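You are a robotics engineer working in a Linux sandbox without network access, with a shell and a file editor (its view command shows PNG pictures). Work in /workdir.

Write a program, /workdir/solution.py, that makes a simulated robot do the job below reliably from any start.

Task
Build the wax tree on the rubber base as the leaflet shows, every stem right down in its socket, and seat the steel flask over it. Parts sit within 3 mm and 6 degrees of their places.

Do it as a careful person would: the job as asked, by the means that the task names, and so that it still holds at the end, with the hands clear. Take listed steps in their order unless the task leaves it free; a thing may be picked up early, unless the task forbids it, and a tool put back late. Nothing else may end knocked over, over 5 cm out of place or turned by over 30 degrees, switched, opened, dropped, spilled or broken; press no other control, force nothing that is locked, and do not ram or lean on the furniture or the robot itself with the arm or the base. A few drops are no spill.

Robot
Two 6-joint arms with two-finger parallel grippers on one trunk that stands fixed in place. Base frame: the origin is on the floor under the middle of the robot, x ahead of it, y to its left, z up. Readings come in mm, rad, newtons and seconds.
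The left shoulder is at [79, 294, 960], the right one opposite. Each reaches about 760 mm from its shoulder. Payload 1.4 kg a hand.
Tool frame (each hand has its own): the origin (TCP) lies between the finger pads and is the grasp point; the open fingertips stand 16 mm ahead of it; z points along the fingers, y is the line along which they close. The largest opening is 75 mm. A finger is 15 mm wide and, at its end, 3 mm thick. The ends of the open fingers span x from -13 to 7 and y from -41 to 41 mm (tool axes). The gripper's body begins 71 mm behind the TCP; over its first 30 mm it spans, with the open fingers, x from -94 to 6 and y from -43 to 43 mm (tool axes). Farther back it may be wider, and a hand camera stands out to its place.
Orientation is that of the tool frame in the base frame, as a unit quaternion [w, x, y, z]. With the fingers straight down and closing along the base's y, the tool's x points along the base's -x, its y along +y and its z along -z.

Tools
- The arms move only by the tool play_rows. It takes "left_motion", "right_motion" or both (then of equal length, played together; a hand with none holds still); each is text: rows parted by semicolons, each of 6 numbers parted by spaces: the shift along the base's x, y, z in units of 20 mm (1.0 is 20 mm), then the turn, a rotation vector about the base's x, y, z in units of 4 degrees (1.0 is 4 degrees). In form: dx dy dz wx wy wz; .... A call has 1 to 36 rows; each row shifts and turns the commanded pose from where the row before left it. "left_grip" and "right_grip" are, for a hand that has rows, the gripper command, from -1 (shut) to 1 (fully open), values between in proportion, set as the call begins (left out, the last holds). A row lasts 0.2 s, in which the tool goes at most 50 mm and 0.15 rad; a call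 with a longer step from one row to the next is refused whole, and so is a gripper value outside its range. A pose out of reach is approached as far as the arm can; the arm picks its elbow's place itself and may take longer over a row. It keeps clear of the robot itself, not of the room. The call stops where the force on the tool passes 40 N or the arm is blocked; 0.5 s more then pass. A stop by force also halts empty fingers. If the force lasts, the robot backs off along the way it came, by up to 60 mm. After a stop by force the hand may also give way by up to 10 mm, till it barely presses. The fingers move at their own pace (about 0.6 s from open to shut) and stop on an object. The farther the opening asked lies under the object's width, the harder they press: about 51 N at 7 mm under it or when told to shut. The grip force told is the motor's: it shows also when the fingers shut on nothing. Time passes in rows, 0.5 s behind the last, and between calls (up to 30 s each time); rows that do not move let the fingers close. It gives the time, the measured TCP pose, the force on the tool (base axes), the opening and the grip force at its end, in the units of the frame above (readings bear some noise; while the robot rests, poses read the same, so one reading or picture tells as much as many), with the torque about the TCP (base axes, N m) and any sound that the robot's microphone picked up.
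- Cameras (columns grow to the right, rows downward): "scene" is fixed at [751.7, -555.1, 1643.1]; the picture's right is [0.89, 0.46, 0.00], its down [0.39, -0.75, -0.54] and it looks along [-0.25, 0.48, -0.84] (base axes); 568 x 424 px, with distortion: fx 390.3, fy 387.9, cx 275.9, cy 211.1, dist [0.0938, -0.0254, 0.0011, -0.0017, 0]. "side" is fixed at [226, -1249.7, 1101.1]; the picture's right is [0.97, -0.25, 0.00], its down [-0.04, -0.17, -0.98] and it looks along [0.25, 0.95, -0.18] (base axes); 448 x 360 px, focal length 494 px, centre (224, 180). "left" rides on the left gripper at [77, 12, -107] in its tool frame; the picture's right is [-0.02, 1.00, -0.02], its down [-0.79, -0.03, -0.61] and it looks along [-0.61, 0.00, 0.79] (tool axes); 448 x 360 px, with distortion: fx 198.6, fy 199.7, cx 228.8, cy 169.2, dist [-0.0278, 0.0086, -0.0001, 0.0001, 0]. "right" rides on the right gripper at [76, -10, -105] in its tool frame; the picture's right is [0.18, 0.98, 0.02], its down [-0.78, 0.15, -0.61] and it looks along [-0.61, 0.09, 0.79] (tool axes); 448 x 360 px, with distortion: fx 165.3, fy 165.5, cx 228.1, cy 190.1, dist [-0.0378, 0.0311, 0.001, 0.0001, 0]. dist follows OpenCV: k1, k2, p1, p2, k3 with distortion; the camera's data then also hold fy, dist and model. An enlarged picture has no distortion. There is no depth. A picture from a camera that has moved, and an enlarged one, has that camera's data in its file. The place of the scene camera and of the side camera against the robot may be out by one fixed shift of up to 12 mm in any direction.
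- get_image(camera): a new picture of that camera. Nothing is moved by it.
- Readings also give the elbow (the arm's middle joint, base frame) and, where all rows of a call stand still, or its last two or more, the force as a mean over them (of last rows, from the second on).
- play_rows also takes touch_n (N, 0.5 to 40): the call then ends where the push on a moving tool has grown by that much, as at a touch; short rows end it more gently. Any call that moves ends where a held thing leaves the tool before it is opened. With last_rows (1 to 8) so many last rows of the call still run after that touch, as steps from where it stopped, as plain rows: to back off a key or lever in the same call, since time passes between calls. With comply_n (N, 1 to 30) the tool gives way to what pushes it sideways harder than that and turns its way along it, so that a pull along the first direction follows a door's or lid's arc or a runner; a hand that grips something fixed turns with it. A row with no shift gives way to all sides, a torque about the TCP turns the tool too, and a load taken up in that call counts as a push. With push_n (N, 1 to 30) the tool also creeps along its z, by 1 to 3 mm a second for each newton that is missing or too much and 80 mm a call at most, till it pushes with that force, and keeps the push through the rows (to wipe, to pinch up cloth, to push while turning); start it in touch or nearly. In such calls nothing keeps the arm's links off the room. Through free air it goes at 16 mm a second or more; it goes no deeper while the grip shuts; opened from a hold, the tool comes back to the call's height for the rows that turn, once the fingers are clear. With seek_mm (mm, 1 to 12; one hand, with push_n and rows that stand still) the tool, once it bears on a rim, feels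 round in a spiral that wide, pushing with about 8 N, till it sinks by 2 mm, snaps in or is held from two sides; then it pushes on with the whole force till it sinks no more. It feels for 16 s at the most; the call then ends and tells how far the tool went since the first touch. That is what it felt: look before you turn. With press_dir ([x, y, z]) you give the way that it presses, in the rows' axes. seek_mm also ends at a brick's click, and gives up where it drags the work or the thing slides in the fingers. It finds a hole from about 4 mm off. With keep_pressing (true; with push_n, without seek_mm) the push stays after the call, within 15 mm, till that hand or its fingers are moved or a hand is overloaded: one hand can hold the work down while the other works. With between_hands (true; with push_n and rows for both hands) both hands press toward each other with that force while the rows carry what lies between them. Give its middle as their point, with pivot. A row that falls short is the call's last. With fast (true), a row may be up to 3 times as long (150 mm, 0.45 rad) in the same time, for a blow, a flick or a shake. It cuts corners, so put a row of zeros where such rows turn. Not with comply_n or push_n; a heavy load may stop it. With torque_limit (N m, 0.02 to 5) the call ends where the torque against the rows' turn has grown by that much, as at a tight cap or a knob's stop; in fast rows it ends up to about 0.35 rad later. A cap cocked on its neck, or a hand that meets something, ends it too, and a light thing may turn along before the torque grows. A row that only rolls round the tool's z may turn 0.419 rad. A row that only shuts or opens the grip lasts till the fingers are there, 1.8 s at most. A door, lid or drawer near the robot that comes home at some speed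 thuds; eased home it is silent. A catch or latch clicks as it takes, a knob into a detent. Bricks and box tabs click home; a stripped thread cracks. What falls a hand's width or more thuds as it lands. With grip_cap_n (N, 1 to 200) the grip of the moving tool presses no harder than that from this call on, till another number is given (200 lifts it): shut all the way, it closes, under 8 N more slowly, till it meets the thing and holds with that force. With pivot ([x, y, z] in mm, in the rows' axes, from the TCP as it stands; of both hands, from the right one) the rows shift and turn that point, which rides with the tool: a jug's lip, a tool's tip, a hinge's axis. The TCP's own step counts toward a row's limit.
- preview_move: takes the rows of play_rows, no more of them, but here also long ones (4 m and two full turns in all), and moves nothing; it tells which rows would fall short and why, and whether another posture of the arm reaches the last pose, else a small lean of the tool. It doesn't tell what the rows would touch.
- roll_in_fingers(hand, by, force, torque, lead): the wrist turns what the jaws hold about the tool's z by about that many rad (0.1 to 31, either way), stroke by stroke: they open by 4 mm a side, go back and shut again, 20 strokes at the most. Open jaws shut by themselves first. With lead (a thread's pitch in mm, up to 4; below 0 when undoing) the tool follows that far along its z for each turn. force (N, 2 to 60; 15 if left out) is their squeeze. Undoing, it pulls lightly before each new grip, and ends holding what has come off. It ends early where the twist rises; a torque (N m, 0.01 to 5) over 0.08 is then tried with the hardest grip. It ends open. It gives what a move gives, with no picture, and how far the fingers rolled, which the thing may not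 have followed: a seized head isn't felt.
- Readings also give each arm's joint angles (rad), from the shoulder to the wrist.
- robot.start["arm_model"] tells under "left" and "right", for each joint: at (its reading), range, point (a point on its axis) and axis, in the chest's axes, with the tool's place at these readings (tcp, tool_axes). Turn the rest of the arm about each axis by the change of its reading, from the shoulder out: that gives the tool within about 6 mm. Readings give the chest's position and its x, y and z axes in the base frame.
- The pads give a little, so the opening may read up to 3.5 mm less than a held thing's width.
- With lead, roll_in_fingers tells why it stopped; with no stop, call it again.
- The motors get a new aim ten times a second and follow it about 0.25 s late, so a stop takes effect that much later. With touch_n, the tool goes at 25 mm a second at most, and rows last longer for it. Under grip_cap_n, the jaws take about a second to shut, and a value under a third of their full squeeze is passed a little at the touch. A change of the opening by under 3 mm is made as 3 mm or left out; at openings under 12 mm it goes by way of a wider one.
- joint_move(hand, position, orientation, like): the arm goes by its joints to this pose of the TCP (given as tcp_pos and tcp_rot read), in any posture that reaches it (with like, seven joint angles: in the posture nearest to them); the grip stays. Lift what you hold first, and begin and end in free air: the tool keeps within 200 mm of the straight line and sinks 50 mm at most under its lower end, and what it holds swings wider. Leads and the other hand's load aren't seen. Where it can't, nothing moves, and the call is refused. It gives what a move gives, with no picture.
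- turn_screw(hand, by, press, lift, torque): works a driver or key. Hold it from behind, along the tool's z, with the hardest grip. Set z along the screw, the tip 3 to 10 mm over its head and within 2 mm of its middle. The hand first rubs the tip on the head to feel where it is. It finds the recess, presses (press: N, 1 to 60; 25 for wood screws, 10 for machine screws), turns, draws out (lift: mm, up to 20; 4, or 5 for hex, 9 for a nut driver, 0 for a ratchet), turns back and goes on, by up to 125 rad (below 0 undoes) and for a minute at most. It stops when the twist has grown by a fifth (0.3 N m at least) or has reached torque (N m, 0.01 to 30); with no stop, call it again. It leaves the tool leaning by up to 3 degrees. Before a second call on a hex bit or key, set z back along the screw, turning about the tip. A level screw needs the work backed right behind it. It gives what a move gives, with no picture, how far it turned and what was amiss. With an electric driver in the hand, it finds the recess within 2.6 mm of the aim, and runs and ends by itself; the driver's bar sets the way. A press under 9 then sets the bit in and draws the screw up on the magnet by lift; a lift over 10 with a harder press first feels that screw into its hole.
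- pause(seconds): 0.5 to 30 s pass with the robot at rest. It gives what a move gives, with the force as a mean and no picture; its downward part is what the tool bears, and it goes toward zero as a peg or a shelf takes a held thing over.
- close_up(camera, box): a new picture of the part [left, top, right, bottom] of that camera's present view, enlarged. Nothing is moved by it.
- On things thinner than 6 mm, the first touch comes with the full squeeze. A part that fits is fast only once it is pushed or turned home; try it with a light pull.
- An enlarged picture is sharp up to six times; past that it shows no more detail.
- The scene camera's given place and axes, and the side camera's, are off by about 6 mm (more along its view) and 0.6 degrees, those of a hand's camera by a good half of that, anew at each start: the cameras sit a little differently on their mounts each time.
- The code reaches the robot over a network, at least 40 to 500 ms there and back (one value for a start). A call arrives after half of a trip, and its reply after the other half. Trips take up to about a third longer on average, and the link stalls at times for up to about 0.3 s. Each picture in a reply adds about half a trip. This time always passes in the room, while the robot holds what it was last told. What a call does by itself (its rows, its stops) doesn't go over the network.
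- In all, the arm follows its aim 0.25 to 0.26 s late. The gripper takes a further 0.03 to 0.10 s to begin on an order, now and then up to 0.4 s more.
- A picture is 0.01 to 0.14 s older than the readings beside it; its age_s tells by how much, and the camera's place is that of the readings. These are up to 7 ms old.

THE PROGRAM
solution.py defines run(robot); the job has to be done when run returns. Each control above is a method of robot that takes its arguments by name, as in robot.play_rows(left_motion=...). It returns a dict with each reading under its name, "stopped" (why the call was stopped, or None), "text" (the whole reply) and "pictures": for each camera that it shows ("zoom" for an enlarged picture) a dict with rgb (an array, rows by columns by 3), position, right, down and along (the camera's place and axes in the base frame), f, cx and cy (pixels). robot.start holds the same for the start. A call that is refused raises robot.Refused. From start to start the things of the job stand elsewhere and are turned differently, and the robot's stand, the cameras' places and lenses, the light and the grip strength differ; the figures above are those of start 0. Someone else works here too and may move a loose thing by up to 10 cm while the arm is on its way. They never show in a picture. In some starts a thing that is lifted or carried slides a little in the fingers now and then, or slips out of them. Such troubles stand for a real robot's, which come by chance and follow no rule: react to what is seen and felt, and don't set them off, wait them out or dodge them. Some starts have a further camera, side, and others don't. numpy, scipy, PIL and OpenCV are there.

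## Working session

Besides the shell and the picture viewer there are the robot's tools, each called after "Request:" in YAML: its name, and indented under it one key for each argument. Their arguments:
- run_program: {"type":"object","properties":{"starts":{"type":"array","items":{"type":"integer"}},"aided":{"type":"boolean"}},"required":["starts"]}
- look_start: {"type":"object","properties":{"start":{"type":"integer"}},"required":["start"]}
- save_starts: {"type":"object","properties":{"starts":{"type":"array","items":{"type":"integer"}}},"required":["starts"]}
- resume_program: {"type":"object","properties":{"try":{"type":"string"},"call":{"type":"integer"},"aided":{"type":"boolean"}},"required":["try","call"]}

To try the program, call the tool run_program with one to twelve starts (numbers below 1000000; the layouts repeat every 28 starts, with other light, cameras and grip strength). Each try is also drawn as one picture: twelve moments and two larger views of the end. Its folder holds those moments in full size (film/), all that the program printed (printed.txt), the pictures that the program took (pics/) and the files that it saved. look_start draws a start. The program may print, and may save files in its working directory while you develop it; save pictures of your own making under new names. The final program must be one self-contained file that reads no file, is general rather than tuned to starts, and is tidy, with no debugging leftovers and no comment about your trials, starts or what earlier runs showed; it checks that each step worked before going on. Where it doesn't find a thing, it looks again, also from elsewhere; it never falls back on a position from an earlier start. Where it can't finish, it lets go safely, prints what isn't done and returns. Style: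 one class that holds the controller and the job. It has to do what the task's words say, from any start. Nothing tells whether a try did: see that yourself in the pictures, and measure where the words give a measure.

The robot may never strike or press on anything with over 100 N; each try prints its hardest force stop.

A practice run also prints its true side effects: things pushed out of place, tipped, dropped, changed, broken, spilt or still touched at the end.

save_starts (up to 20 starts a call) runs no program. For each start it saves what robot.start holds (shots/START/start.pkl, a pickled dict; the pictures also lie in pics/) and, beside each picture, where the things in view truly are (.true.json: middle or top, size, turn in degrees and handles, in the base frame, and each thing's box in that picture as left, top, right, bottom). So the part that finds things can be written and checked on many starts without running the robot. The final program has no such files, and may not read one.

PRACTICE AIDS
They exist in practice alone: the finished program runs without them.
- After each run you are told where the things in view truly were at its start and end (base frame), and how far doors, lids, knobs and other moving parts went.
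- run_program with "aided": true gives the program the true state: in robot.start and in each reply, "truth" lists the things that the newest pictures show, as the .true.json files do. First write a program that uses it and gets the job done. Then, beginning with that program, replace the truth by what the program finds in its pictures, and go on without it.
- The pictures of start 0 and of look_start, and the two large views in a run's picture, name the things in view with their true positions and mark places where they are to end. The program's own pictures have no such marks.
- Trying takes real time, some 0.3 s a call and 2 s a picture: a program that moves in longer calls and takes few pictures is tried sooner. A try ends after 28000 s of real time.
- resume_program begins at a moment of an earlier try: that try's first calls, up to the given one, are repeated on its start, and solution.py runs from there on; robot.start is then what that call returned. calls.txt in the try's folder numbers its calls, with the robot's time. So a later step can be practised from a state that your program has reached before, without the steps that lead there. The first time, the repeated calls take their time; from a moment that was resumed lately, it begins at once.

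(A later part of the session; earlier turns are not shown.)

```bash
cd /workdir && cat src/d_arm.py src/e_belief.py
```

```text
# ---------------------------------------------------------------- the arms
# Joints are counted here as: heading, three pitches (down is positive), swing, roll; all 0 with the arm stretched ahead.

AXES = np.array([Z, Y, Y, Y, Z, X])
JOINT_OFFSET = np.array([0.012, 0.015, 0.015, 0.03, 0.03, 0.05])  # how far the joints may be from their readings
JOINT_DRIFT = np.array([0.002, 0.006, 0.006, 0.006, 0.006, 0.006])  # how much that changes over a radian of travel
JOINT_PLAY = np.array([0.003, 0.0015, 0.0015, 0.004, 0.005, 0.006])  # how much of it is new after each move
BALL = mesh(lathe([(0.5, -0.9), (1, -0.35), (1, 0.35), (0.5, 0.9)], 7))
PALM = np.array([(-94, -43, -101), (6, 43, -71)])
PALM_SHAPE = mesh(cuboid(*PALM))
PALM_STUDS = studs(PALM_SHAPE, 22)
FINGER_STUDS = np.vstack([points[(points[:, 2] > low) & (points[:, 2] <= high)] for points, low, high in
                          ((studs(fingers(20), 5), -2, 17), (studs(fingers(20), 10), -30, -2), (studs(fingers(20), 20), -72, -30))])
FINE_STUDS = studs(fingers(20), 3)[studs(fingers(20), 3)[:, 2] > -35]
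GRAZE = np.interp(np.r_[FINGER_STUDS[:, 2], PALM_STUDS[:, 2]], (-40, 5), (0, 4))  # fingertips may come nearer to the bench
TRAVEL_PACE = 32.0
STANDOFF = 35.0
OPEN_TO_LEAVE = 13.0
PASSING_COST = 7.0  # of passing a part from hand to hand
RELAY_COST = 38.0  # of setting it down and fetching it anew
RUN_UP = np.array([0.012, 0.014, 0.014, 0.02, 0.02, 0.02])  # travel after which a joint has forgotten how it stood
DETOURS = np.random.default_rng(0).normal(0, RUN_UP, (3000, 6))


def describe_arm(name, start):
    """An arm's link lengths, joint limits and bulk, from the robot's own data."""
    model, moving = start["arm_model"][name], [0, 1, 3, 4, 5, 6]
    chest = start["chest position"][2] * Z
    points, axes = np.array(model["point"])[moving] + chest, unit(np.array(model["axis"])[moving])
    tool = pose(Rotation.from_matrix(np.transpose(model["tool_axes"])).as_matrix(), model["tcp"] + chest)
    wrist = points[5] + axes[5] * (axes[5] @ (points[4] - points[5]))
    foot = np.r_[points[0, :2], points[1, 2]]
    arm = Record(name=name, foot=foot, wrist=apply(inverse(tool), wrist),
                 lengths=np.linalg.norm(np.diff([foot, *points[1:4], wrist], axis=0), axis=1))
    arm.flange = turn(90 * DEG * Y) @ shift(-arm.wrist)
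    q = joints(arm, tool)
    sign = np.sign(np.einsum("kij,kj,ki->k", links(arm, q)[:6, :3, :3], AXES, axes))
    arm.limits = arm.ends = np.sort(q + sign * (np.array(model["range"]).T - model["at"])[:, moving], axis=0)
    arm.ends[0, 2] = max(arm.ends[0, 2], 0.03)
    arm.mount = inverse(tool_pose(start, name)) @ camera_pose(start["pictures"][name])
    camera = apply(arm.mount, -14 * Z)
    balls = ([(1, x * X, 45) for x in np.linspace(0, arm.lengths[1], 6)]
             + [(2, k * arm.lengths[2] * X + (1 - k) * 55 * Z, 36) for k in np.linspace(0, 1, 8)]
             + [(3, arm.lengths[3] * k * X + z * Z, 36) for k, z in ((0.5, 0), (1, 0), (1, 50))]
             + [(6, np.array([-44, 0, -125]), 33), (6, camera, 18)]
             + [(6, camera * [k, k, 1], 10) for k in (0, 0.2, 0.4, 0.6, 0.8)])
    arm.ball_links, arm.ball_points, arm.ball_radii = map(np.array, zip(*balls))
    return arm


def tool_pose(reply, name):
    return pose(Rotation.from_quat(np.roll(reply[f"{name}_tcp_rot"], -1)).as_matrix(), reply[f"{name}_tcp_pos"])


def camera_pose(picture):
    axes = np.transpose([picture["right"], picture["down"], picture["along"]])
    return pose(Rotation.from_matrix(axes).as_matrix(), picture["position"])


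def links(arm, q):
    """The frames of the six joints and of the tool, for one posture or for many."""
    T, frames = np.eye(4), []
    for k, offset in enumerate([arm.foot, *np.outer(arm.lengths, X), 0 * X]):
        K, angle = np.pad(skew(AXES[k]), (0, 1)), q[..., k, None, None]
        T = T @ (shift(offset) + np.sin(angle) * K + (1 - np.cos(angle)) * (K @ K))
        frames.append(T)
    return np.stack(frames + [T @ arm.flange], axis=-3)


def tool_at(arm, q):
    return links(arm, q)[..., 6, :, :]


def tool_motion(arm, q):
    """How the tool is nudged by each joint."""
    frames = links(arm, q)
    frames = inverse(frames[6]) @ frames[:6]
    axes = np.einsum("kij,kj->ki", frames[:, :3, :3], AXES)
    return np.c_[np.cross(frames[:, :3, 3], axes), axes].T


def bend(arm, out, up, pitch):
    """The three pitch joints that bring the fourth joint so far out and up from the shoulder."""
    upper, lower = arm.lengths[1:3]
    cosine = (out ** 2 + up ** 2 - upper ** 2 - lower ** 2) / (2 * upper * lower)
    elbow = np.arccos(np.clip(cosine, -1, 1)) - np.maximum(cosine - 1, 0)
    shoulder = np.arctan2(-up, out) - np.arctan2(lower * np.sin(elbow), upper + lower * np.cos(elbow))
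    return shoulder, elbow, pitch - shoulder - elbow


def joints(arm, T):
    """The posture for one tool pose or for many. Out of reach, it lies outside the joints' limits."""
    x, y, z = np.moveaxis(T[..., :3, :3] @ arm.wrist + T[..., :3, 3] - arm.foot, -1, 0)
    heading = np.arctan2(y, x)
    c, s = np.cos(heading)[..., None], np.sin(heading)[..., None]
    ahead, aside, above = c * T[..., 0, :3] + s * T[..., 1, :3], c * T[..., 1, :3] - s * T[..., 0, :3], T[..., 2, :3]
    pitch = np.arctan2(-above[..., 2], ahead[..., 2])
    top = np.sin(pitch)[..., None] * ahead + np.cos(pitch)[..., None] * above
    pitches = bend(arm, np.hypot(x, y) - arm.lengths[0] - arm.lengths[3] * np.cos(pitch), z + arm.lengths[3] * np.sin(pitch), pitch)
    return np.stack([heading, *pitches, np.arcsin(np.clip(aside[..., 2], -1, 1)), np.arctan2(top[..., 1], -top[..., 0])], axis=-1)


def leeway(arm, q):
    """How far (rad) a posture keeps from the joints' limits, from a stretched elbow and from a folded wrist."""
    return np.minimum(q - arm.limits[0] - [0, 0, 0.12, 0, 0.25, 0], arm.limits[1] - q - [0, 0, 0.3, 0, 0.25, 0]).min(-1)


def bulk(arm, q, narrow, wide):
    """The room that an arm takes in each of several postures while its fingers move between two openings."""
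    frames = links(arm, np.atleast_2d(q))
    carriers = frames[:, arm.ball_links]
    balls = np.einsum("nkij,kj->nki", carriers[..., :3, :3], arm.ball_points) + carriers[..., :3, 3]
    narrow, wide = (np.broadcast_to(width, len(frames))[:, None] for width in (narrow, wide))
    return Record(T=frames[:, 6], balls=balls, radii=arm.ball_radii, narrow=narrow, wide=wide)


def hand_studs(body):
    """Points on the fingers and the palm."""
    side = np.r_[np.sign(FINGER_STUDS[:, 1]), np.zeros(len(PALM_STUDS))]
    return apply(body.T, np.vstack([FINGER_STUDS, PALM_STUDS]) + (side * (body.wide / 2 - 10))[..., None] * Y)


def box_distance(dx, dy, dz):
    outside = np.sqrt(np.maximum(dx, 0) ** 2 + np.maximum(dy, 0) ** 2 + np.maximum(dz, 0) ** 2)
    return outside + np.minimum(np.maximum(np.maximum(dx, dy), dz), 0)


def hand_distance(body, points, which=slice(None)):
    """Distance of each point from the fingers and the palm, for each posture."""
    x, y, z = np.moveaxis(apply(inverse(body.T[which]), points), -1, 0)
    y, least, thickness = np.abs(y), np.interp(z, FINGER[:, 0], FINGER[:, 1]), np.interp(z, FINGER[:, 0], FINGER[:, 2])
    finger = box_distance(np.maximum(0.77 * (least - x), x - 7),
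                          np.maximum(body.narrow[which] / 2 - y, y - body.wide[which] / 2 - thickness), np.maximum(z - 16, -71 - z))
    return np.minimum(finger, box_distance(*[np.maximum(low - v, v - high) for v, low, high in zip((x, y, z), *PALM)]))


def open_hand(T, width, opening):
    """Hands at poses T whose fingers move between a width and that much more."""
    return Record(T=T, narrow=np.reshape(width, (-1, 1)), wide=np.reshape(width + opening, (-1, 1)))


@functools.lru_cache
def own_costs(kind):
    """What each grip costs by itself. It is no good if more of the hand than its pads touches the part."""
    grips = kind.grips
    room = hand_distance(open_hand(grips.T, grips.width + 9, grips.opening - 9), studs(kind.shape, kind.shape.radius / 12)).min(1)
    return grips.cost + np.where(room > 1.2, 3 / np.clip(room, 1, 3), np.inf)


def passing_costs(giver, kind, held, width, opening):
    """What it costs the other hand, for each twin of each grip, to take over a part that a hand holds like this."""
    tools = (held @ kind.twins[:, None] @ kind.grips.T).reshape(-1, 4, 4)
    cost = np.where((tools[:, 2, 2] < 0.5) & ~np.resize(kind.grips.rough, len(tools)), np.resize(own_costs(kind), len(tools)), np.inf)
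    points = [FINE_STUDS + np.sign(FINE_STUDS) * Y * (span / 2 - 10) for span in (width, width + opening)]
    points = np.vstack(points + [hand_studs(open_hand(np.eye(4), width, 0))[0]])
    for back, stride, weight in ((0, 9, 0), (0, 1, 12), (12, 1, 4)):
        live = np.isfinite(cost)
        poses = tools[live] @ shift(-back * Z)
        taker = open_hand(poses, *[np.resize(span, len(live))[live] for span in (kind.grips.width, kind.grips.opening)])
        room = hand_distance(taker, points[::stride]).min(1)
        for body, owner in ((taker, giver), (open_hand(inverse(poses), width, opening), giver.other)):
            carried = owner.ball_links == 6
            room = np.minimum(room, (hand_distance(body, owner.ball_points[carried]) - owner.ball_radii[carried] - 6).min(1))
        cost[live] += np.where(room > 1, weight / np.clip(room, 1, 10), np.inf)
    return cost.reshape(len(kind.twins), -1)


@functools.cache
def passing_table(giver, kind, k):
    return passing_costs(giver, kind, inverse(kind.grips.T[k]), kind.grips.width[k], min(kind.grips.opening[k], OPEN_TO_LEAVE)).min(0)


def held_grip(arm):
    """The grip that a hand has on its load just now."""
    return Record(T=inverse(arm.load.T)[None], width=arm.width, rough=arm.grip.rough)


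def arm_distance(body, points):
    """Distance of the arm's links and of its camera from the nearest of some points, for each posture."""
    return (KDTree(points).query(body.balls, distance_upper_bound=120)[0] - body.radii).min(1)


def arms_distance(body, rival):
    """Distance between an arm in each of its postures and the other arm in any of its postures."""
    guard = body.radii + np.where(np.arange(len(body.radii)) < 17, 38, 6)
    centres, radii = rival.balls.reshape(-1, 3), np.tile(guard, len(rival.balls))
    between_balls = np.linalg.norm(body.balls[:, :, None] - centres, axis=-1) - (body.radii + guard)[:, None] / 2
    from_hand = KDTree(hand_studs(rival).reshape(-1, 3)).query(body.balls, distance_upper_bound=150)[0] - guard
    return np.minimum((np.minimum(between_balls.min(1), hand_distance(body, centres)) - radii).min(1), from_hand.min(1))


def trunk_distance(body):
    """Distance of an arm's wrist and hand from the robot's trunk and from its own upper arm."""
    centres = np.concatenate([body.balls[:, 14:], apply(body.T, [(0, 0, -15), (-44, 0, -75)])], axis=1)
    beam = np.hypot(np.maximum(centres[..., 0] - 165, 0), np.maximum(centres[..., 2] - 950, 0))
    own = (np.linalg.norm(centres[:, :, None] - body.balls[:, None, :8], axis=-1) - body.radii[:8]).min(2)
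    return (np.minimum(np.minimum(beam, own), centres[..., 0] - 50) - np.r_[body.radii[14:], 45, 70]).min(1)


def lookouts(arm, random):
    """Many postures from which an arm's camera might watch, with the camera's pose in each."""
    heading, out, up, pitch, swing, roll = random.uniform([-1.4, 80, -130, -0.3, -1.2, -1.9], [1.4, 480, 330, 2.1, 1.2, 1.9], (16000, 6)).T
    q = np.stack([heading, *bend(arm, out, up, pitch), swing, roll], axis=-1)
    q = q[leeway(arm, q) > 0.12]
    q = q[trunk_distance(bulk(arm, q, 0, 75)) > 25]
    return Record(q=q, eye=tool_at(arm, q) @ arm.mount)


def raised(arm, q, height, drawn_in):
    """A posture with the tool lifted to at least some height and drawn toward the shoulder."""
    frames = links(arm, q)
    x, y, up = frames[3, :3, 3] - frames[1, :3, 3]
    up += max(height - frames[6, 2, 3], 0)
    longest = max(np.linalg.norm(frames[3, :3, 3] - frames[1, :3, 3]), 0.98 * arm.lengths[1:3].sum())
    out = min(max(np.hypot(x, y) - drawn_in, min(np.hypot(x, y), 150)), np.sqrt(max(longest ** 2 - up ** 2, 0)))
    return np.clip(np.r_[q[0], bend(arm, out, up, q[1:4].sum()), q[4:]], arm.limits[0] + 0.08, arm.limits[1] - 0.08)


def run_up_for(arm, T, way):
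    """Where the joints start from to come to T against way: each travels far enough to forget how it stood."""
    q = joints(arm, T)
    straight = joints(arm, shift(way) @ T) - q
    starts = np.sign(straight + DETOURS) * np.maximum(np.abs(straight + DETOURS), RUN_UP)
    return starts[np.linalg.norm((starts - straight) @ tool_motion(arm, q).T * [1, 1, 1, 70, 70, 70], axis=1).argmin()]


def eased_path(arm, stops, pace):
    """Postures, one a row, that lead through some stops and slow down at each. pace is in mm a row."""
    path = [stops[0]]
    for a, b in itertools.pairwise(stops):
        poses = tool_at(arm, np.linspace(a, b, 9))
        length = 8 * max(max(distance, 280 * angle) for distance, angle in map(gap, poses, poses[1:]))
        share = np.linspace(0, 1, int(np.ceil(1.5 * (length - 0.1) / pace)) + 1)[1:, None]
        path += list(a + (b - a) * share ** 2 * (3 - 2 * share))


def straight_path(arm, A, B, pace):
    """Postures, one a row, that take the tool straight from A to B."""
    distance, angle = gap(A, B)
    rows = int(max(distance, 150 * angle) / pace) + 1
    return joints(arm, np.array([between(A, B, (row + 1) / rows) for row in range(rows)]))


# ---------------------------------------------------------------- the bench

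BENCH_HEIGHT = 740.0  # where the search for the bench's top begins
HANDY_PLACE = 380 * X  # where both arms work with ease
CELL = 5.0
LEVELS = np.r_[0, RACK_HEIGHT, 40:361:20]  # heights at which the room over the bench is charted
BENCH_GRID = np.stack(np.meshgrid(np.arange(100, 1000, CELL), np.arange(-750, 750, CELL), [0.0], indexing="ij"), axis=-1)[:, :, 0]


def cells(points):
    """Index into the bench's maps for each point."""
    index = np.rint((points[..., :2] - BENCH_GRID[0, 0, :2]) / CELL).astype(int)
    return tuple(np.moveaxis(np.clip(index, 0, np.array(BENCH_GRID.shape[:2]) - 1), -1, 0))


def beyond_front_edge(bare):
    """The cells between the robot and the bench: its edge is the straight line along which the bare top ends most often."""
    columns = np.flatnonzero(bare.any(0))
    front = bare.argmax(0)[columns]
    lines = front[:-25, None] + ((front[25:] - front[:-25]) / (columns[25:] - columns[:-25]))[:, None] * (np.arange(bare.shape[1]) - columns[:-25, None])
    ahead = lines[:, columns] - front
    return np.arange(len(bare))[:, None] < lines[np.argmax((np.abs(ahead) < 2).sum(1) - (ahead > 3).sum(1))] + 3
# ---------------------------------------------------------------- the robot at work

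class WaxTreeBuilder:
    """Builds the wax tree. One Kalman filter holds where the cameras, the hands and all parts are."""

    def __init__(self, robot):
        self.robot, self.frames, self.doubt = robot, [], np.zeros((0, 0))
        self.random = np.random.default_rng(0)
        self.bench = self.add_frame(Record(), None, shift(BENCH_HEIGHT * Z), spread((0, 0, 30), (0.05, 0.05, 0)))
        self.arms = [self.add_arm(name) for name in ("left", "right")]
        self.arms[0].other, self.arms[1].other = self.arms[::-1]
        self.fixed_cameras = [self.add_camera(name, None, camera_pose(picture), spread(10, 0.6))
                              for name, picture in sorted(robot.start["pictures"].items()) if name in ("scene", "side")]
        self.things = [self.add_frame(Record(kind=kind, found=False, fell=False, seat=None, seated=False), self.bench, pose(), spread(0, 0)) for kind in PARTS]
        self.base = self.things[0]
        self.base.checked = False
        self.bare = np.zeros(BENCH_GRID.shape[:2], int)  # how many pictures showed the bench there
        self.clutter = self.unseen = np.full(self.bare.shape, LEVELS[-1])  # how tall an unknown thing there might be
        self.doubted, self.troubled, self.failures = [], False, 0
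        self.take_readings(robot.start)

    # ------------------------------------------------------------ what is where

    def add_frame(self, frame, parent, T, doubt):
        frame.parent, frame.T, frame.motion = parent, T, np.eye(6)
        frame.slot = slice(len(self.doubt), len(self.doubt) + len(doubt))
        self.doubt = block_diag(self.doubt, doubt)
        self.frames.append(frame)
        return frame

    def add_camera(self, name, parent, T, doubt):
        return self.add_frame(Record(name=name, lens=lens_of(self.robot.start["pictures"][name])), parent, T, doubt)

    def add_arm(self, name):
        """An arm's joints differ from their readings by a slowly changing offset and by their play."""
        arm = describe_arm(name, self.robot.start)
        arm.sent = tool_pose(self.robot.start, name)
        arm.read = arm.goal = arm.home = joints(arm, arm.sent)
        arm.errors, arm.trim, arm.lead, arm.friction = np.zeros((2, 6)), np.zeros(6), np.zeros(6), np.zeros(6)
        arm.load = arm.way_out = None
        self.add_frame(arm, None, arm.sent, np.diag(np.r_[JOINT_OFFSET, JOINT_PLAY] ** 2))
        arm.camera = self.add_camera(name, arm, arm.mount, spread(3, 0.4))
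        arm.lookouts = lookouts(arm, self.random)
        return arm

    def take_readings(self, reply):
        for arm in self.arms:
            read = joints(arm, tool_pose(reply, arm.name))
            moved = np.abs(read - arm.read)
            kept = np.r_[np.ones(6), np.full(6, np.exp(-moved.max() / 0.02))]
            arm.errors *= kept.reshape(2, 6)
            self.fade(arm, kept, np.diag(np.r_[JOINT_DRIFT ** 2 * moved.max(), JOINT_PLAY ** 2 * (1 - kept[6:] ** 2)]))
            arm.read, arm.width, arm.force = read, reply[f"{arm.name}_gripper_width"], np.array(reply[f"{arm.name}_ft_force"])
            self.refresh(arm)

    def refresh(self, arm):
        arm.q, arm.limits = arm.read + arm.errors.sum(0), arm.ends + arm.errors[0]
        arm.limits[0, 2] = max(arm.limits[0, 2], arm.ends[0, 2])
        arm.T, arm.motion = tool_at(arm, arm.q), np.tile(tool_motion(arm, arm.q), 2)

    def world(self, frame):
        return frame.T if frame.parent is None else self.world(frame.parent) @ frame.T

    def sensitivity(self, frame):
        """How a frame is nudged by each entry of the filter's state."""
        J = np.zeros((6, len(self.doubt)))
        J[:, frame.slot] = frame.motion
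        return J if frame.parent is None else J + adjoint(inverse(frame.T)) @ self.sensitivity(frame.parent)

    def relation(self, frame, to):
        T = inverse(self.world(to)) @ self.world(frame)
        return T, self.sensitivity(frame) - adjoint(inverse(T)) @ self.sensitivity(to)

    def loosen(self, frame, doubt):
        self.doubt[frame.slot, frame.slot] += doubt

    def attach(self, thing, parent):
        """From now on a thing moves with another frame."""
        thing.T, J = self.relation(thing, parent)
        thing.parent = parent
        self.doubt[thing.slot] = J @ self.doubt
        self.doubt[:, thing.slot] = self.doubt @ J.T

    def relabel(self, thing, T):
        """Turns the frame of a thing that has nothing attached to it."""
        thing.T = thing.T @ T
        self.doubt[thing.slot] = adjoint(inverse(T)) @ self.doubt[thing.slot]
        self.doubt[:, thing.slot] = self.doubt[:, thing.slot] @ adjoint(inverse(T)).T

    def fade(self, frame, kept, doubt):
        """Keeps only a share of what is known of a frame's small errors, and makes up for that with fresh doubt."""
        self.doubt[frame.slot] *= kept[:, None]
        self.doubt[:, frame.slot] *= kept
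        self.loosen(frame, doubt)

    def unsettle(self, thing, amount=1.0):
        """Allows for a thing, and all that carries it, having been moved by a touch."""
        if thing.parent is self.bench:
            loose = thing.rest.wobble >= 1
            self.loosen(thing, amount ** 2 * spread((0.8, 0.8, 0.1 * loose), (0.6 * loose, 0.6 * loose, 40 / thing.kind.shape.radius), thing.T))
        elif thing.parent in self.arms:
            lever = adjoint(inverse(thing.T) @ shift(8 * Z))
            self.loosen(thing, amount ** 2 * lever @ spread((0.4, 0.15, 0.4), (0.6, 1.5, 0.6)) @ lever.T)
        elif thing.seated and thing.kind.play is not None:
            kept, place = np.exp(-amount ** 2 / 4), min(thing.seat.T @ thing.kind.twins, key=lambda T: gap(T, thing.T)[1])
            thing.T = nudge(place, kept * difference(place, thing.T))
            self.fade(thing, np.full(6, kept), (1 - kept ** 2) * thing.kind.play)
        else:
            lever = adjoint(shift(thing.kind.tip + 4 * Z))
            self.loosen(thing, amount ** 2 * lever @ spread((0.2, 0.2, 0.5), (1.5, 2.5, 1.2) if thing.kind in TIERS else 0.5) @ lever.T)
        if thing.parent in self.things:
            self.unsettle(thing.parent, amount)

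    def assume(self, thing, parent, T, doubt):
        """Forgets where a thing was and starts from a guess."""
        thing.parent, thing.T = parent, T
        self.doubt[thing.slot] = self.doubt[:, thing.slot] = 0
        self.loosen(thing, doubt)

    def learn(self, J, noise, info, pull):
        """Takes a measured pose, in information form, into the filter. J is its sensitivity."""
        cross = self.doubt @ J.T
        gain = cross @ np.linalg.inv(np.eye(6) + info @ (J @ cross + noise))
        change = gain @ pull
        self.doubt -= gain @ info @ cross.T
        self.doubt = (self.doubt + self.doubt.T) / 2
        for frame in self.frames:
            if hasattr(frame, "errors"):
                frame.errors += change[frame.slot].reshape(2, 6)
                self.refresh(frame)
            else:
                frame.T = nudge(frame.T, change[frame.slot])

    def lose(self, thing):
        thing.found, thing.seat, thing.seated = False, None, False
        thing.fell |= thing.parent is not self.bench
        for arm in self.arms:
            arm.load = None if arm.load is thing else arm.load

    def surface(self, thing):
        return apply(self.world(thing), thing.kind.studs)

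    def middle(self, thing):
        return apply(self.world(thing), thing.kind.shape.middle)

    def carried_by(self, frame):
        """The parts that sit on a frame, and those that sit on them."""
        return [part for thing in self.known() if thing.parent is frame for part in [thing] + self.carried_by(thing)]

    def known(self, *but):
        return [thing for thing in self.things if thing.found and thing not in but]
```

```bash
cd /workdir && cat src/f_look.py
```

```text
    # ------------------------------------------------------------ looking

    def photograph(self, camera, box, scale=1):
        reply = self.robot.close_up(camera=camera.name, box=[round(edge) for edge in box])
        return view_of(reply["pictures"]["zoom"], camera, scale)

    def zoom_on(self, camera, points, margin):
        """An enlarged picture of some points with a margin (mm) round them, or None if the camera misses them."""
        lens, seen = camera.lens, apply(inverse(self.world(camera)), points)
        seen = seen[in_view(lens, seen)]
        if len(seen) <= len(points) / 2:
            return None
        uv = pixels(lens, seen)
        size = np.ptp(uv, axis=0) + 2 * margin * lens.f / seen[:, 2].mean()
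        half = np.clip((size / lens.size).max(), 1 / 6, 1) * lens.size / 2
        centre = np.clip((uv.min(0) + uv.max(0)) / 2, half, lens.size - half)
        return self.photograph(camera, np.r_[centre - half, centre + half])

    def scenery(self, camera=None):
        """The parts and their holders; for a camera, also the arms. Only its own fingers are just where they are believed."""
        items = [prop(thing.kind.shape, self.world(thing), thing.kind.colour, thing) for thing in self.known()]
        items += [prop(holder(thing.rest.holder), self.bench.T @ shift(thing.T[:3, 3] * [1, 1, 0]), "wood", thing)
                  for thing in self.known() if thing.parent is self.bench and thing.rest.holder]
        for arm in self.arms if camera else ():
            items += self.arm_scenery(arm, arm.q, 0 if camera is arm.camera else 2.5)
        return items

    def scenery_round(self, focus):
        """What may hide a point on the bench or on the tree; small parts that are farther off count as balls."""
        items = [item for item in self.scenery() if not item.owner or item.owner.parent not in self.arms]
        return [item if item.radius > 30 or np.linalg.norm(item.middle - focus) < 70 else prop(BALL, pose(0.8 * item.radius * np.eye(3), item.middle))
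                for item in items]

    def arm_scenery(self, arm, q, margin):
        body = bulk(arm, q, 0, 0)
        return ([prop(fingers(arm.width, margin), body.T[0], "black", arm), prop(PALM_SHAPE, body.T[0], "black")]
                + [prop(BALL, pose(radius * np.eye(3), centre), "black") for centre, radius in zip(body.balls[0], body.radii)])

    def looks(self, thing):
        """As much of a part as shows where it is now."""
        return thing.rest.seen if thing.parent is self.bench else thing.kind

    def in_the_way(self, view, frame, kind):
        return occluders([item for item in self.scenery(view.camera) if item.owner is not frame], self.world(view.camera),
                         apply(self.world(frame), kind.shape.middle), kind.shape.radius + 5, kind.colour)

    def measure(self, view, frame, kind, slack=0.12, least=0.6):
        """Fits a shape where it is expected in a picture and learns from that. Tells whether it was there.

        A small shape's size tells little of its distance, and a ring seen from the front little
        of its tilt; that is left to a second camera.
        """
        guess, J = self.relation(frame, view.camera)
        depth = np.outer(*2 * [np.r_[guess[:3, 3] @ guess[:3, :3], 0, 0, 0] / kind.shape.radius])
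        noise = spread(slack, 30 * slack / kind.shape.radius) + 0.2 ** 2 * depth
        doubt = J @ self.doubt @ J.T + noise
        others = self.in_the_way(view, frame, kind)
        fit = search_pose(view, kind, [guess], doubt, others)
        if fit and fit.quality < 0.75:
            fits = [fit_pose(view, kind, guess, doubt, others, twist) for twist in (fit.twist, 0 * fit.twist)]
            fit = max(filter(None, fits + [fit]), key=lambda fit: fit.quality)
        self.last_fit, self.last_doubt = fit, doubt  # DEV
        if not fit or fit.quality < least or fit.support < 20 or fit.twist @ np.linalg.solve(doubt, fit.twist) > 50:
            return False
        noise += depth * (0.1 if kind.colour in ("black", "steel") else 2)
        if kind.stem > -np.inf and abs(unit(guess[:3, 3]) @ guess[:3, 1]) > 0.88:
            noise += spread(0, (8, 0, 8))
        self.learn(J, noise, fit.info, (np.linalg.inv(doubt) + fit.info) @ fit.twist)
        return True

    def track(self, view, thing):
        """Measures a part, allowing that it was moved if it fits badly where it was."""
        doubt = self.doubt.copy()
        for amount, least in ((0, 0.75), (4, 0.75), (0, 0.6), (2, 0.6)):
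            self.unsettle(thing, amount)
            if self.measure(view, thing, self.looks(thing), least=least):
                return True
            self.doubt = doubt.copy()
        return False

    def look(self, camera, things):
        """Takes one picture of some things and tells for each whether it was seen where expected."""
        doubts = [J[:3] @ self.doubt @ J[:3].T for _, J in (self.relation(thing, camera) for thing in things)]
        view = self.zoom_on(camera, np.vstack([self.surface(thing) for thing in things]), 5 + 1.5 * np.sqrt(max(map(np.trace, doubts))))
        return np.array([bool(view) and self.track(view, thing) for thing in things])

    def best_pose(self, thing, poses, marks):
        """Which of some poses of a part explains best how both hands' cameras show some parts. The first is preferred."""
        points, scores = np.vstack([self.surface(mark) for mark in marks]), np.zeros(len(poses))
        views = [self.zoom_on(arm.camera, points, 20) for arm in self.arms]
        for view, mark, (k, thing.T) in itertools.product(filter(None, views), marks, enumerate(poses)):
            fit = search_pose(view, self.looks(mark), [self.relation(mark, view.camera)[0]], spread(5, 4), self.in_the_way(view, mark, mark.kind))
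            scores[k] += fit.quality + fit.share if fit else 0
        thing.T = poses[0]
        log("  turn", scores[0].round(2), scores.argmax(), scores.max().round(2), np.median(scores).round(2))  # DEV
        return poses[scores.argmax() if scores.max() > scores[0] + 0.1 else 0]

    def check_turn(self, thing):
        """Tries all turns of a part on the bench; the base is judged by the tree that it carries."""
        spot, tree = shift(thing.T[:3, 3]), self.carried_by(thing)[-5:]
        poses = [spot @ turn(yaw * Z) @ inverse(spot) @ thing.T for yaw in (np.arange(0, 360, 10) * DEG if tree else thing.rest.yaws)]
        best = self.best_pose(thing, poses, tree or [thing])
        if best is not poses[0]:
            self.assume(thing, self.bench, best, thing.rest.doubt)

    def find_in_hand(self, arm):
        """Tries where a part may have slid to in the fingers. Tells whether it is seen there."""
        thing, pads = arm.load, shift(10 * Z)
        poses = [pads @ turn(angle * DEG * Y) @ inverse(pads) @ thing.T for angle in (0, -12, 12, -24, 24, -36, 36)]
        if thing.kind in TIERS:
            pivot = pads if arm.grip.rough else shift(thing.T[:3, 3])
            poses += [pivot @ turn(angle * DEG * thing.T[:3, 1]) @ inverse(pivot) @ thing.T for angle in range(15, 360, 15)]
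        best = self.best_pose(thing, poses, [thing])
        self.assume(thing, arm, best, spread((5, 1, 5), (3, 8, 3), best))
        return any([self.look(watcher.camera, [thing])[0] for watcher in (arm, arm.other)])

    def read_hole(self, camera):
        """Finds how the base is turned from the dark corners of its square hole. Tells whether they showed."""
        view = self.zoom_on(camera, self.surface(self.base), 8)
        if not view or not self.track(view, self.base):
            return False
        radius, angle = np.meshgrid((5.4, 5.8, 6.2, 6.6), np.arange(0, 360, 5) * DEG)
        ring = np.dstack([radius * np.cos(angle), radius * np.sin(angle), 0 * angle + BASE_HEIGHT])
        shade = cv2.remap(view.image.mean(2), pixels(view, apply(self.relation(self.base, camera)[0], ring)).astype(np.float32), None, cv2.INTER_CUBIC)
        wave = np.mean((shade - shade.mean()) * np.exp(4j * angle)) / (shade.std() + 1e-6)
        log("  hole", abs(wave), np.angle(wave) / 4 / DEG)  # DEV
        if abs(wave) < 0.3:
            return False
        self.relabel(self.base, turn(np.angle(wave) / 4 * Z))
        self.loosen(self.base, spread(0, (0, 0, 2)))
        return self.track(view, self.base)

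    def look_at_fingers(self, camera, arm):
        shape = fingers(arm.width)
        view = self.zoom_on(camera, apply(arm.T, shape.points[shape.points[:, 2] > -30]), 15)
        return bool(view) and self.measure(view, arm, Record(shape=shape, colour="black", stem=-np.inf), 0.5)

    # ------------------------------------------------------------ searching the bench

    def missing(self, kind):
        return [thing for thing in self.things if thing.kind is kind and not thing.found]

    def rests(self, kind):
        return kind.rests + kind.falls * any(thing.fell for thing in self.missing(kind))

    def on_bench(self, view, uv, height):
        """Where the rays through some pixels come to a height over the bench."""
        eye = self.world(view.camera)
        ways = rays(view, uv) @ eye[:3, :3].T
        return eye[:3, 3] + ways * (self.bench.T[2, 3] + height - eye[2, 3]) / np.minimum(ways[:, 2:], -1e-3)

    def within_reach(self, points):
        distance = np.min([np.linalg.norm((points - arm.foot)[..., :2], axis=-1) for arm in self.arms], axis=0)
        return (distance < 820) & (points[..., 0] > 150) & (np.abs(points[..., 1]) < 620)

    def spot_by_outline(self, view, kind):
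        """Pixels where a picture looks most like a big round part on the bench."""
        back, found, spots = inverse(self.world(view.camera)), [], []
        for place in BENCH_GRID[::14, ::14][self.within_reach(BENCH_GRID[::14, ::14])]:
            guess = back @ self.bench.T @ shift(place)
            if in_view(view, apply(guess, kind.shape.middle)):
                match, twist = slide_outline(view, kind, guess, spread((30, 30, 5), 0))
                found.append((match, pixels(view, apply(nudge(guess, twist), kind.shape.middle))))
        for match, uv in sorted(found, key=lambda item: -item[0]):
            if match > 0.12 and all(np.linalg.norm(uv - other) > 25 for other in spots):
                spots.append(uv)
        return spots[:3]

    def spot_by_colour(self, view, kind):
        """Pixels where a picture has a patch of a part's colour and size that nothing known explains."""
        back, spots = inverse(self.world(view.camera)), []
        mask = cv2.morphologyEx((tint(view, kind.colour) > 0).astype(np.uint8), cv2.MORPH_CLOSE, np.ones((3, 3)))
        for thing in self.known():
            seen = apply(back, self.surface(thing))
            if thing.kind.colour in (kind.colour, "purple") and seen[:, 2].min() > 30:
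                hull = cv2.convexHull(np.rint(pixels(view, seen)).astype(np.int32))
                cv2.polylines(cv2.fillConvexPoly(mask, hull, 0), [hull], True, 0, 3)
        for *corner, width, height, area in cv2.connectedComponentsWithStats(mask)[2][1:]:
            uv = np.add(corner, [width / 2, height / 2])
            place = self.on_bench(view, uv, kind.shape.radius)[0]
            scale = apply(back, place)[2] / view.f
            if self.within_reach(place) and 0.65 < np.hypot(width, height) * scale / kind.shape.radius < 4 and area * scale ** 2 > 25:
                spots.append(uv)
        return spots

    def identify(self, view, kind, places):
        """Checks in a close picture whether a missing part is there, and takes it into the filter if so.

        places tells where its middle would be for each of its ways to rest.
        """
        eye, fits = self.world(view.camera), []
        others = occluders(self.scenery(view.camera), eye, places[0], kind.shape.radius + 15, kind.colour)
        for rest, place in zip(self.rests(kind), places):
            poses = [turn(yaw * Z) @ rest.T for yaw in rest.yaws]
            poses = [inverse(eye) @ shift(place - apply(T, rest.seen.shape.middle)) @ T for T in poses]
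            doubt = rest.doubt * np.outer(*2 * [[0, 0, 0, 1, 1, 1]]) + spread(np.sqrt(self.doubt[2, 2] + 40), 1)
            fits.append((search_pose(view, rest.seen, poses, doubt, others), rest))
        fit, rest = max(fits, key=lambda pair: pair[0].quality if pair[0] else 0)
        self.last_fit = fit  # DEV
        if not fit or fit.quality < 0.72:
            return False
        thing, T = self.missing(kind)[0], inverse(self.bench.T) @ eye @ fit.T @ inverse(rest.T)
        self.assume(thing, self.bench, shift(T[:3, 3] * [1, 1, 0]) @ turn(np.arctan2(T[1, 0], T[0, 0]) * Z) @ rest.T, rest.doubt)
        if all(np.linalg.norm(self.middle(other) - self.middle(thing)) > 15 for other in self.known()):
            thing.rest, thing.found = rest, True
            thing.found = self.measure(view, thing, rest.seen)
        return thing.found

    def chart(self, view):
        """Notes where a picture shows the bare bench or rack: nothing stands there, nor between there and the camera."""
        T = self.relation(self.bench, view.camera)[0]
        seen = apply(T, BENCH_GRID + LEVELS[:, None, None, None] * Z)
        shows = in_view(view, seen) & (np.sum(seen ** 2, axis=-1) < 2.8 * view.f * (seen @ T[:3, 2]) ** 2 / inverse(T)[2, 3])
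        column, row = np.moveaxis(np.clip(pixels(view, seen), 0, view.size - 1).astype(int), -1, 0)
        distances = {thing: np.linalg.norm((BENCH_GRID - thing.T[:3, 3])[..., :2], axis=-1)
                     for thing in self.known() if thing.parent is self.bench and not thing.fell}
        for level, radius in enumerate((90, 30)):
            near = shows[level] & np.any([distance < radius for thing, distance in distances.items() if thing.rest.holder == LEVELS[level]], axis=0)
            if near.sum() > 8 * radius:
                top = plain_area(view, row[level, near], column[level, near])
                self.bare += shows[0] & (top[row[0], column[0]] > level)
                free = (shows & (cv2.morphologyEx(top, cv2.MORPH_CLOSE, np.ones((19, 19)))[row, column] > 0))[level:]
                self.unseen = np.minimum(self.unseen, np.where(free.any(0), LEVELS[level + free.argmax(0)], LEVELS[-1]))
        for thing, distance in distances.items():
            under = distance < (28 if thing.rest.holder else min(thing.kind.shape.radius, 54) + 10)
            self.unseen[under], self.bare[under] = thing.rest.holder, 0 if thing.rest.holder else 2
        self.clutter = self.unseen * ~beyond_front_edge(self.bare > 1) if np.sum(self.bare > 1) > 3000 else self.unseen

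    def scan(self, camera):
        """Searches all that a camera sees for the parts that are missing, and charts the bench."""
        size, tried = camera.lens.size, []

        def follow_up(view, kind, spots):
            for uv in spots:
                places = [self.on_bench(view, uv, apply(rest.T, rest.seen.shape.middle)[2])[0] for rest in self.rests(kind)]
                if self.missing(kind) and all(kind is not other or np.linalg.norm(places[0] - there) > 8 for other, there in tried):
                    tried.append((kind, places[0]))
                    close = self.zoom_on(camera, places, kind.shape.radius + 12)
                    if close:
                        self.identify(close, kind, places)

        self.get_bearings(camera, 3)
        whole = self.photograph(camera, np.r_[0, 0, size], 2)
        for kind in (BASE, FLASK):
            if self.missing(kind):
                follow_up(whole, kind, self.spot_by_outline(whole, kind))
        for corner in sorted(itertools.product((0, 0.3, 0.6), repeat=2), key=lambda corner: -corner.count(0.3)):
            kinds = [kind for kind in (*TIERS, HUB, SPRUE) if self.missing(kind)]
            probes = size * (corner + np.array(list(itertools.product((0.05, 0.2, 0.35), repeat=2))))
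            if kinds and self.within_reach(self.on_bench(whole, 2 * probes, 0)).any():
                tile = self.photograph(camera, np.r_[size * corner, size * corner + 0.4 * size])
                for kind in kinds:
                    follow_up(tile, kind, self.spot_by_colour(tile, kind))
        self.chart(whole)

    def get_bearings(self, camera, count):
        """Ties a camera to the bench by a few parts that it sees, big ones first."""
        back = inverse(self.world(camera))
        things = [thing for thing in self.known() if thing.parent is self.bench and in_view(camera.lens, apply(back, self.middle(thing)), 0.05)]
        for thing in things[:3 * count]:
            count -= count > 0 and self.look(camera, [thing])[0]
```

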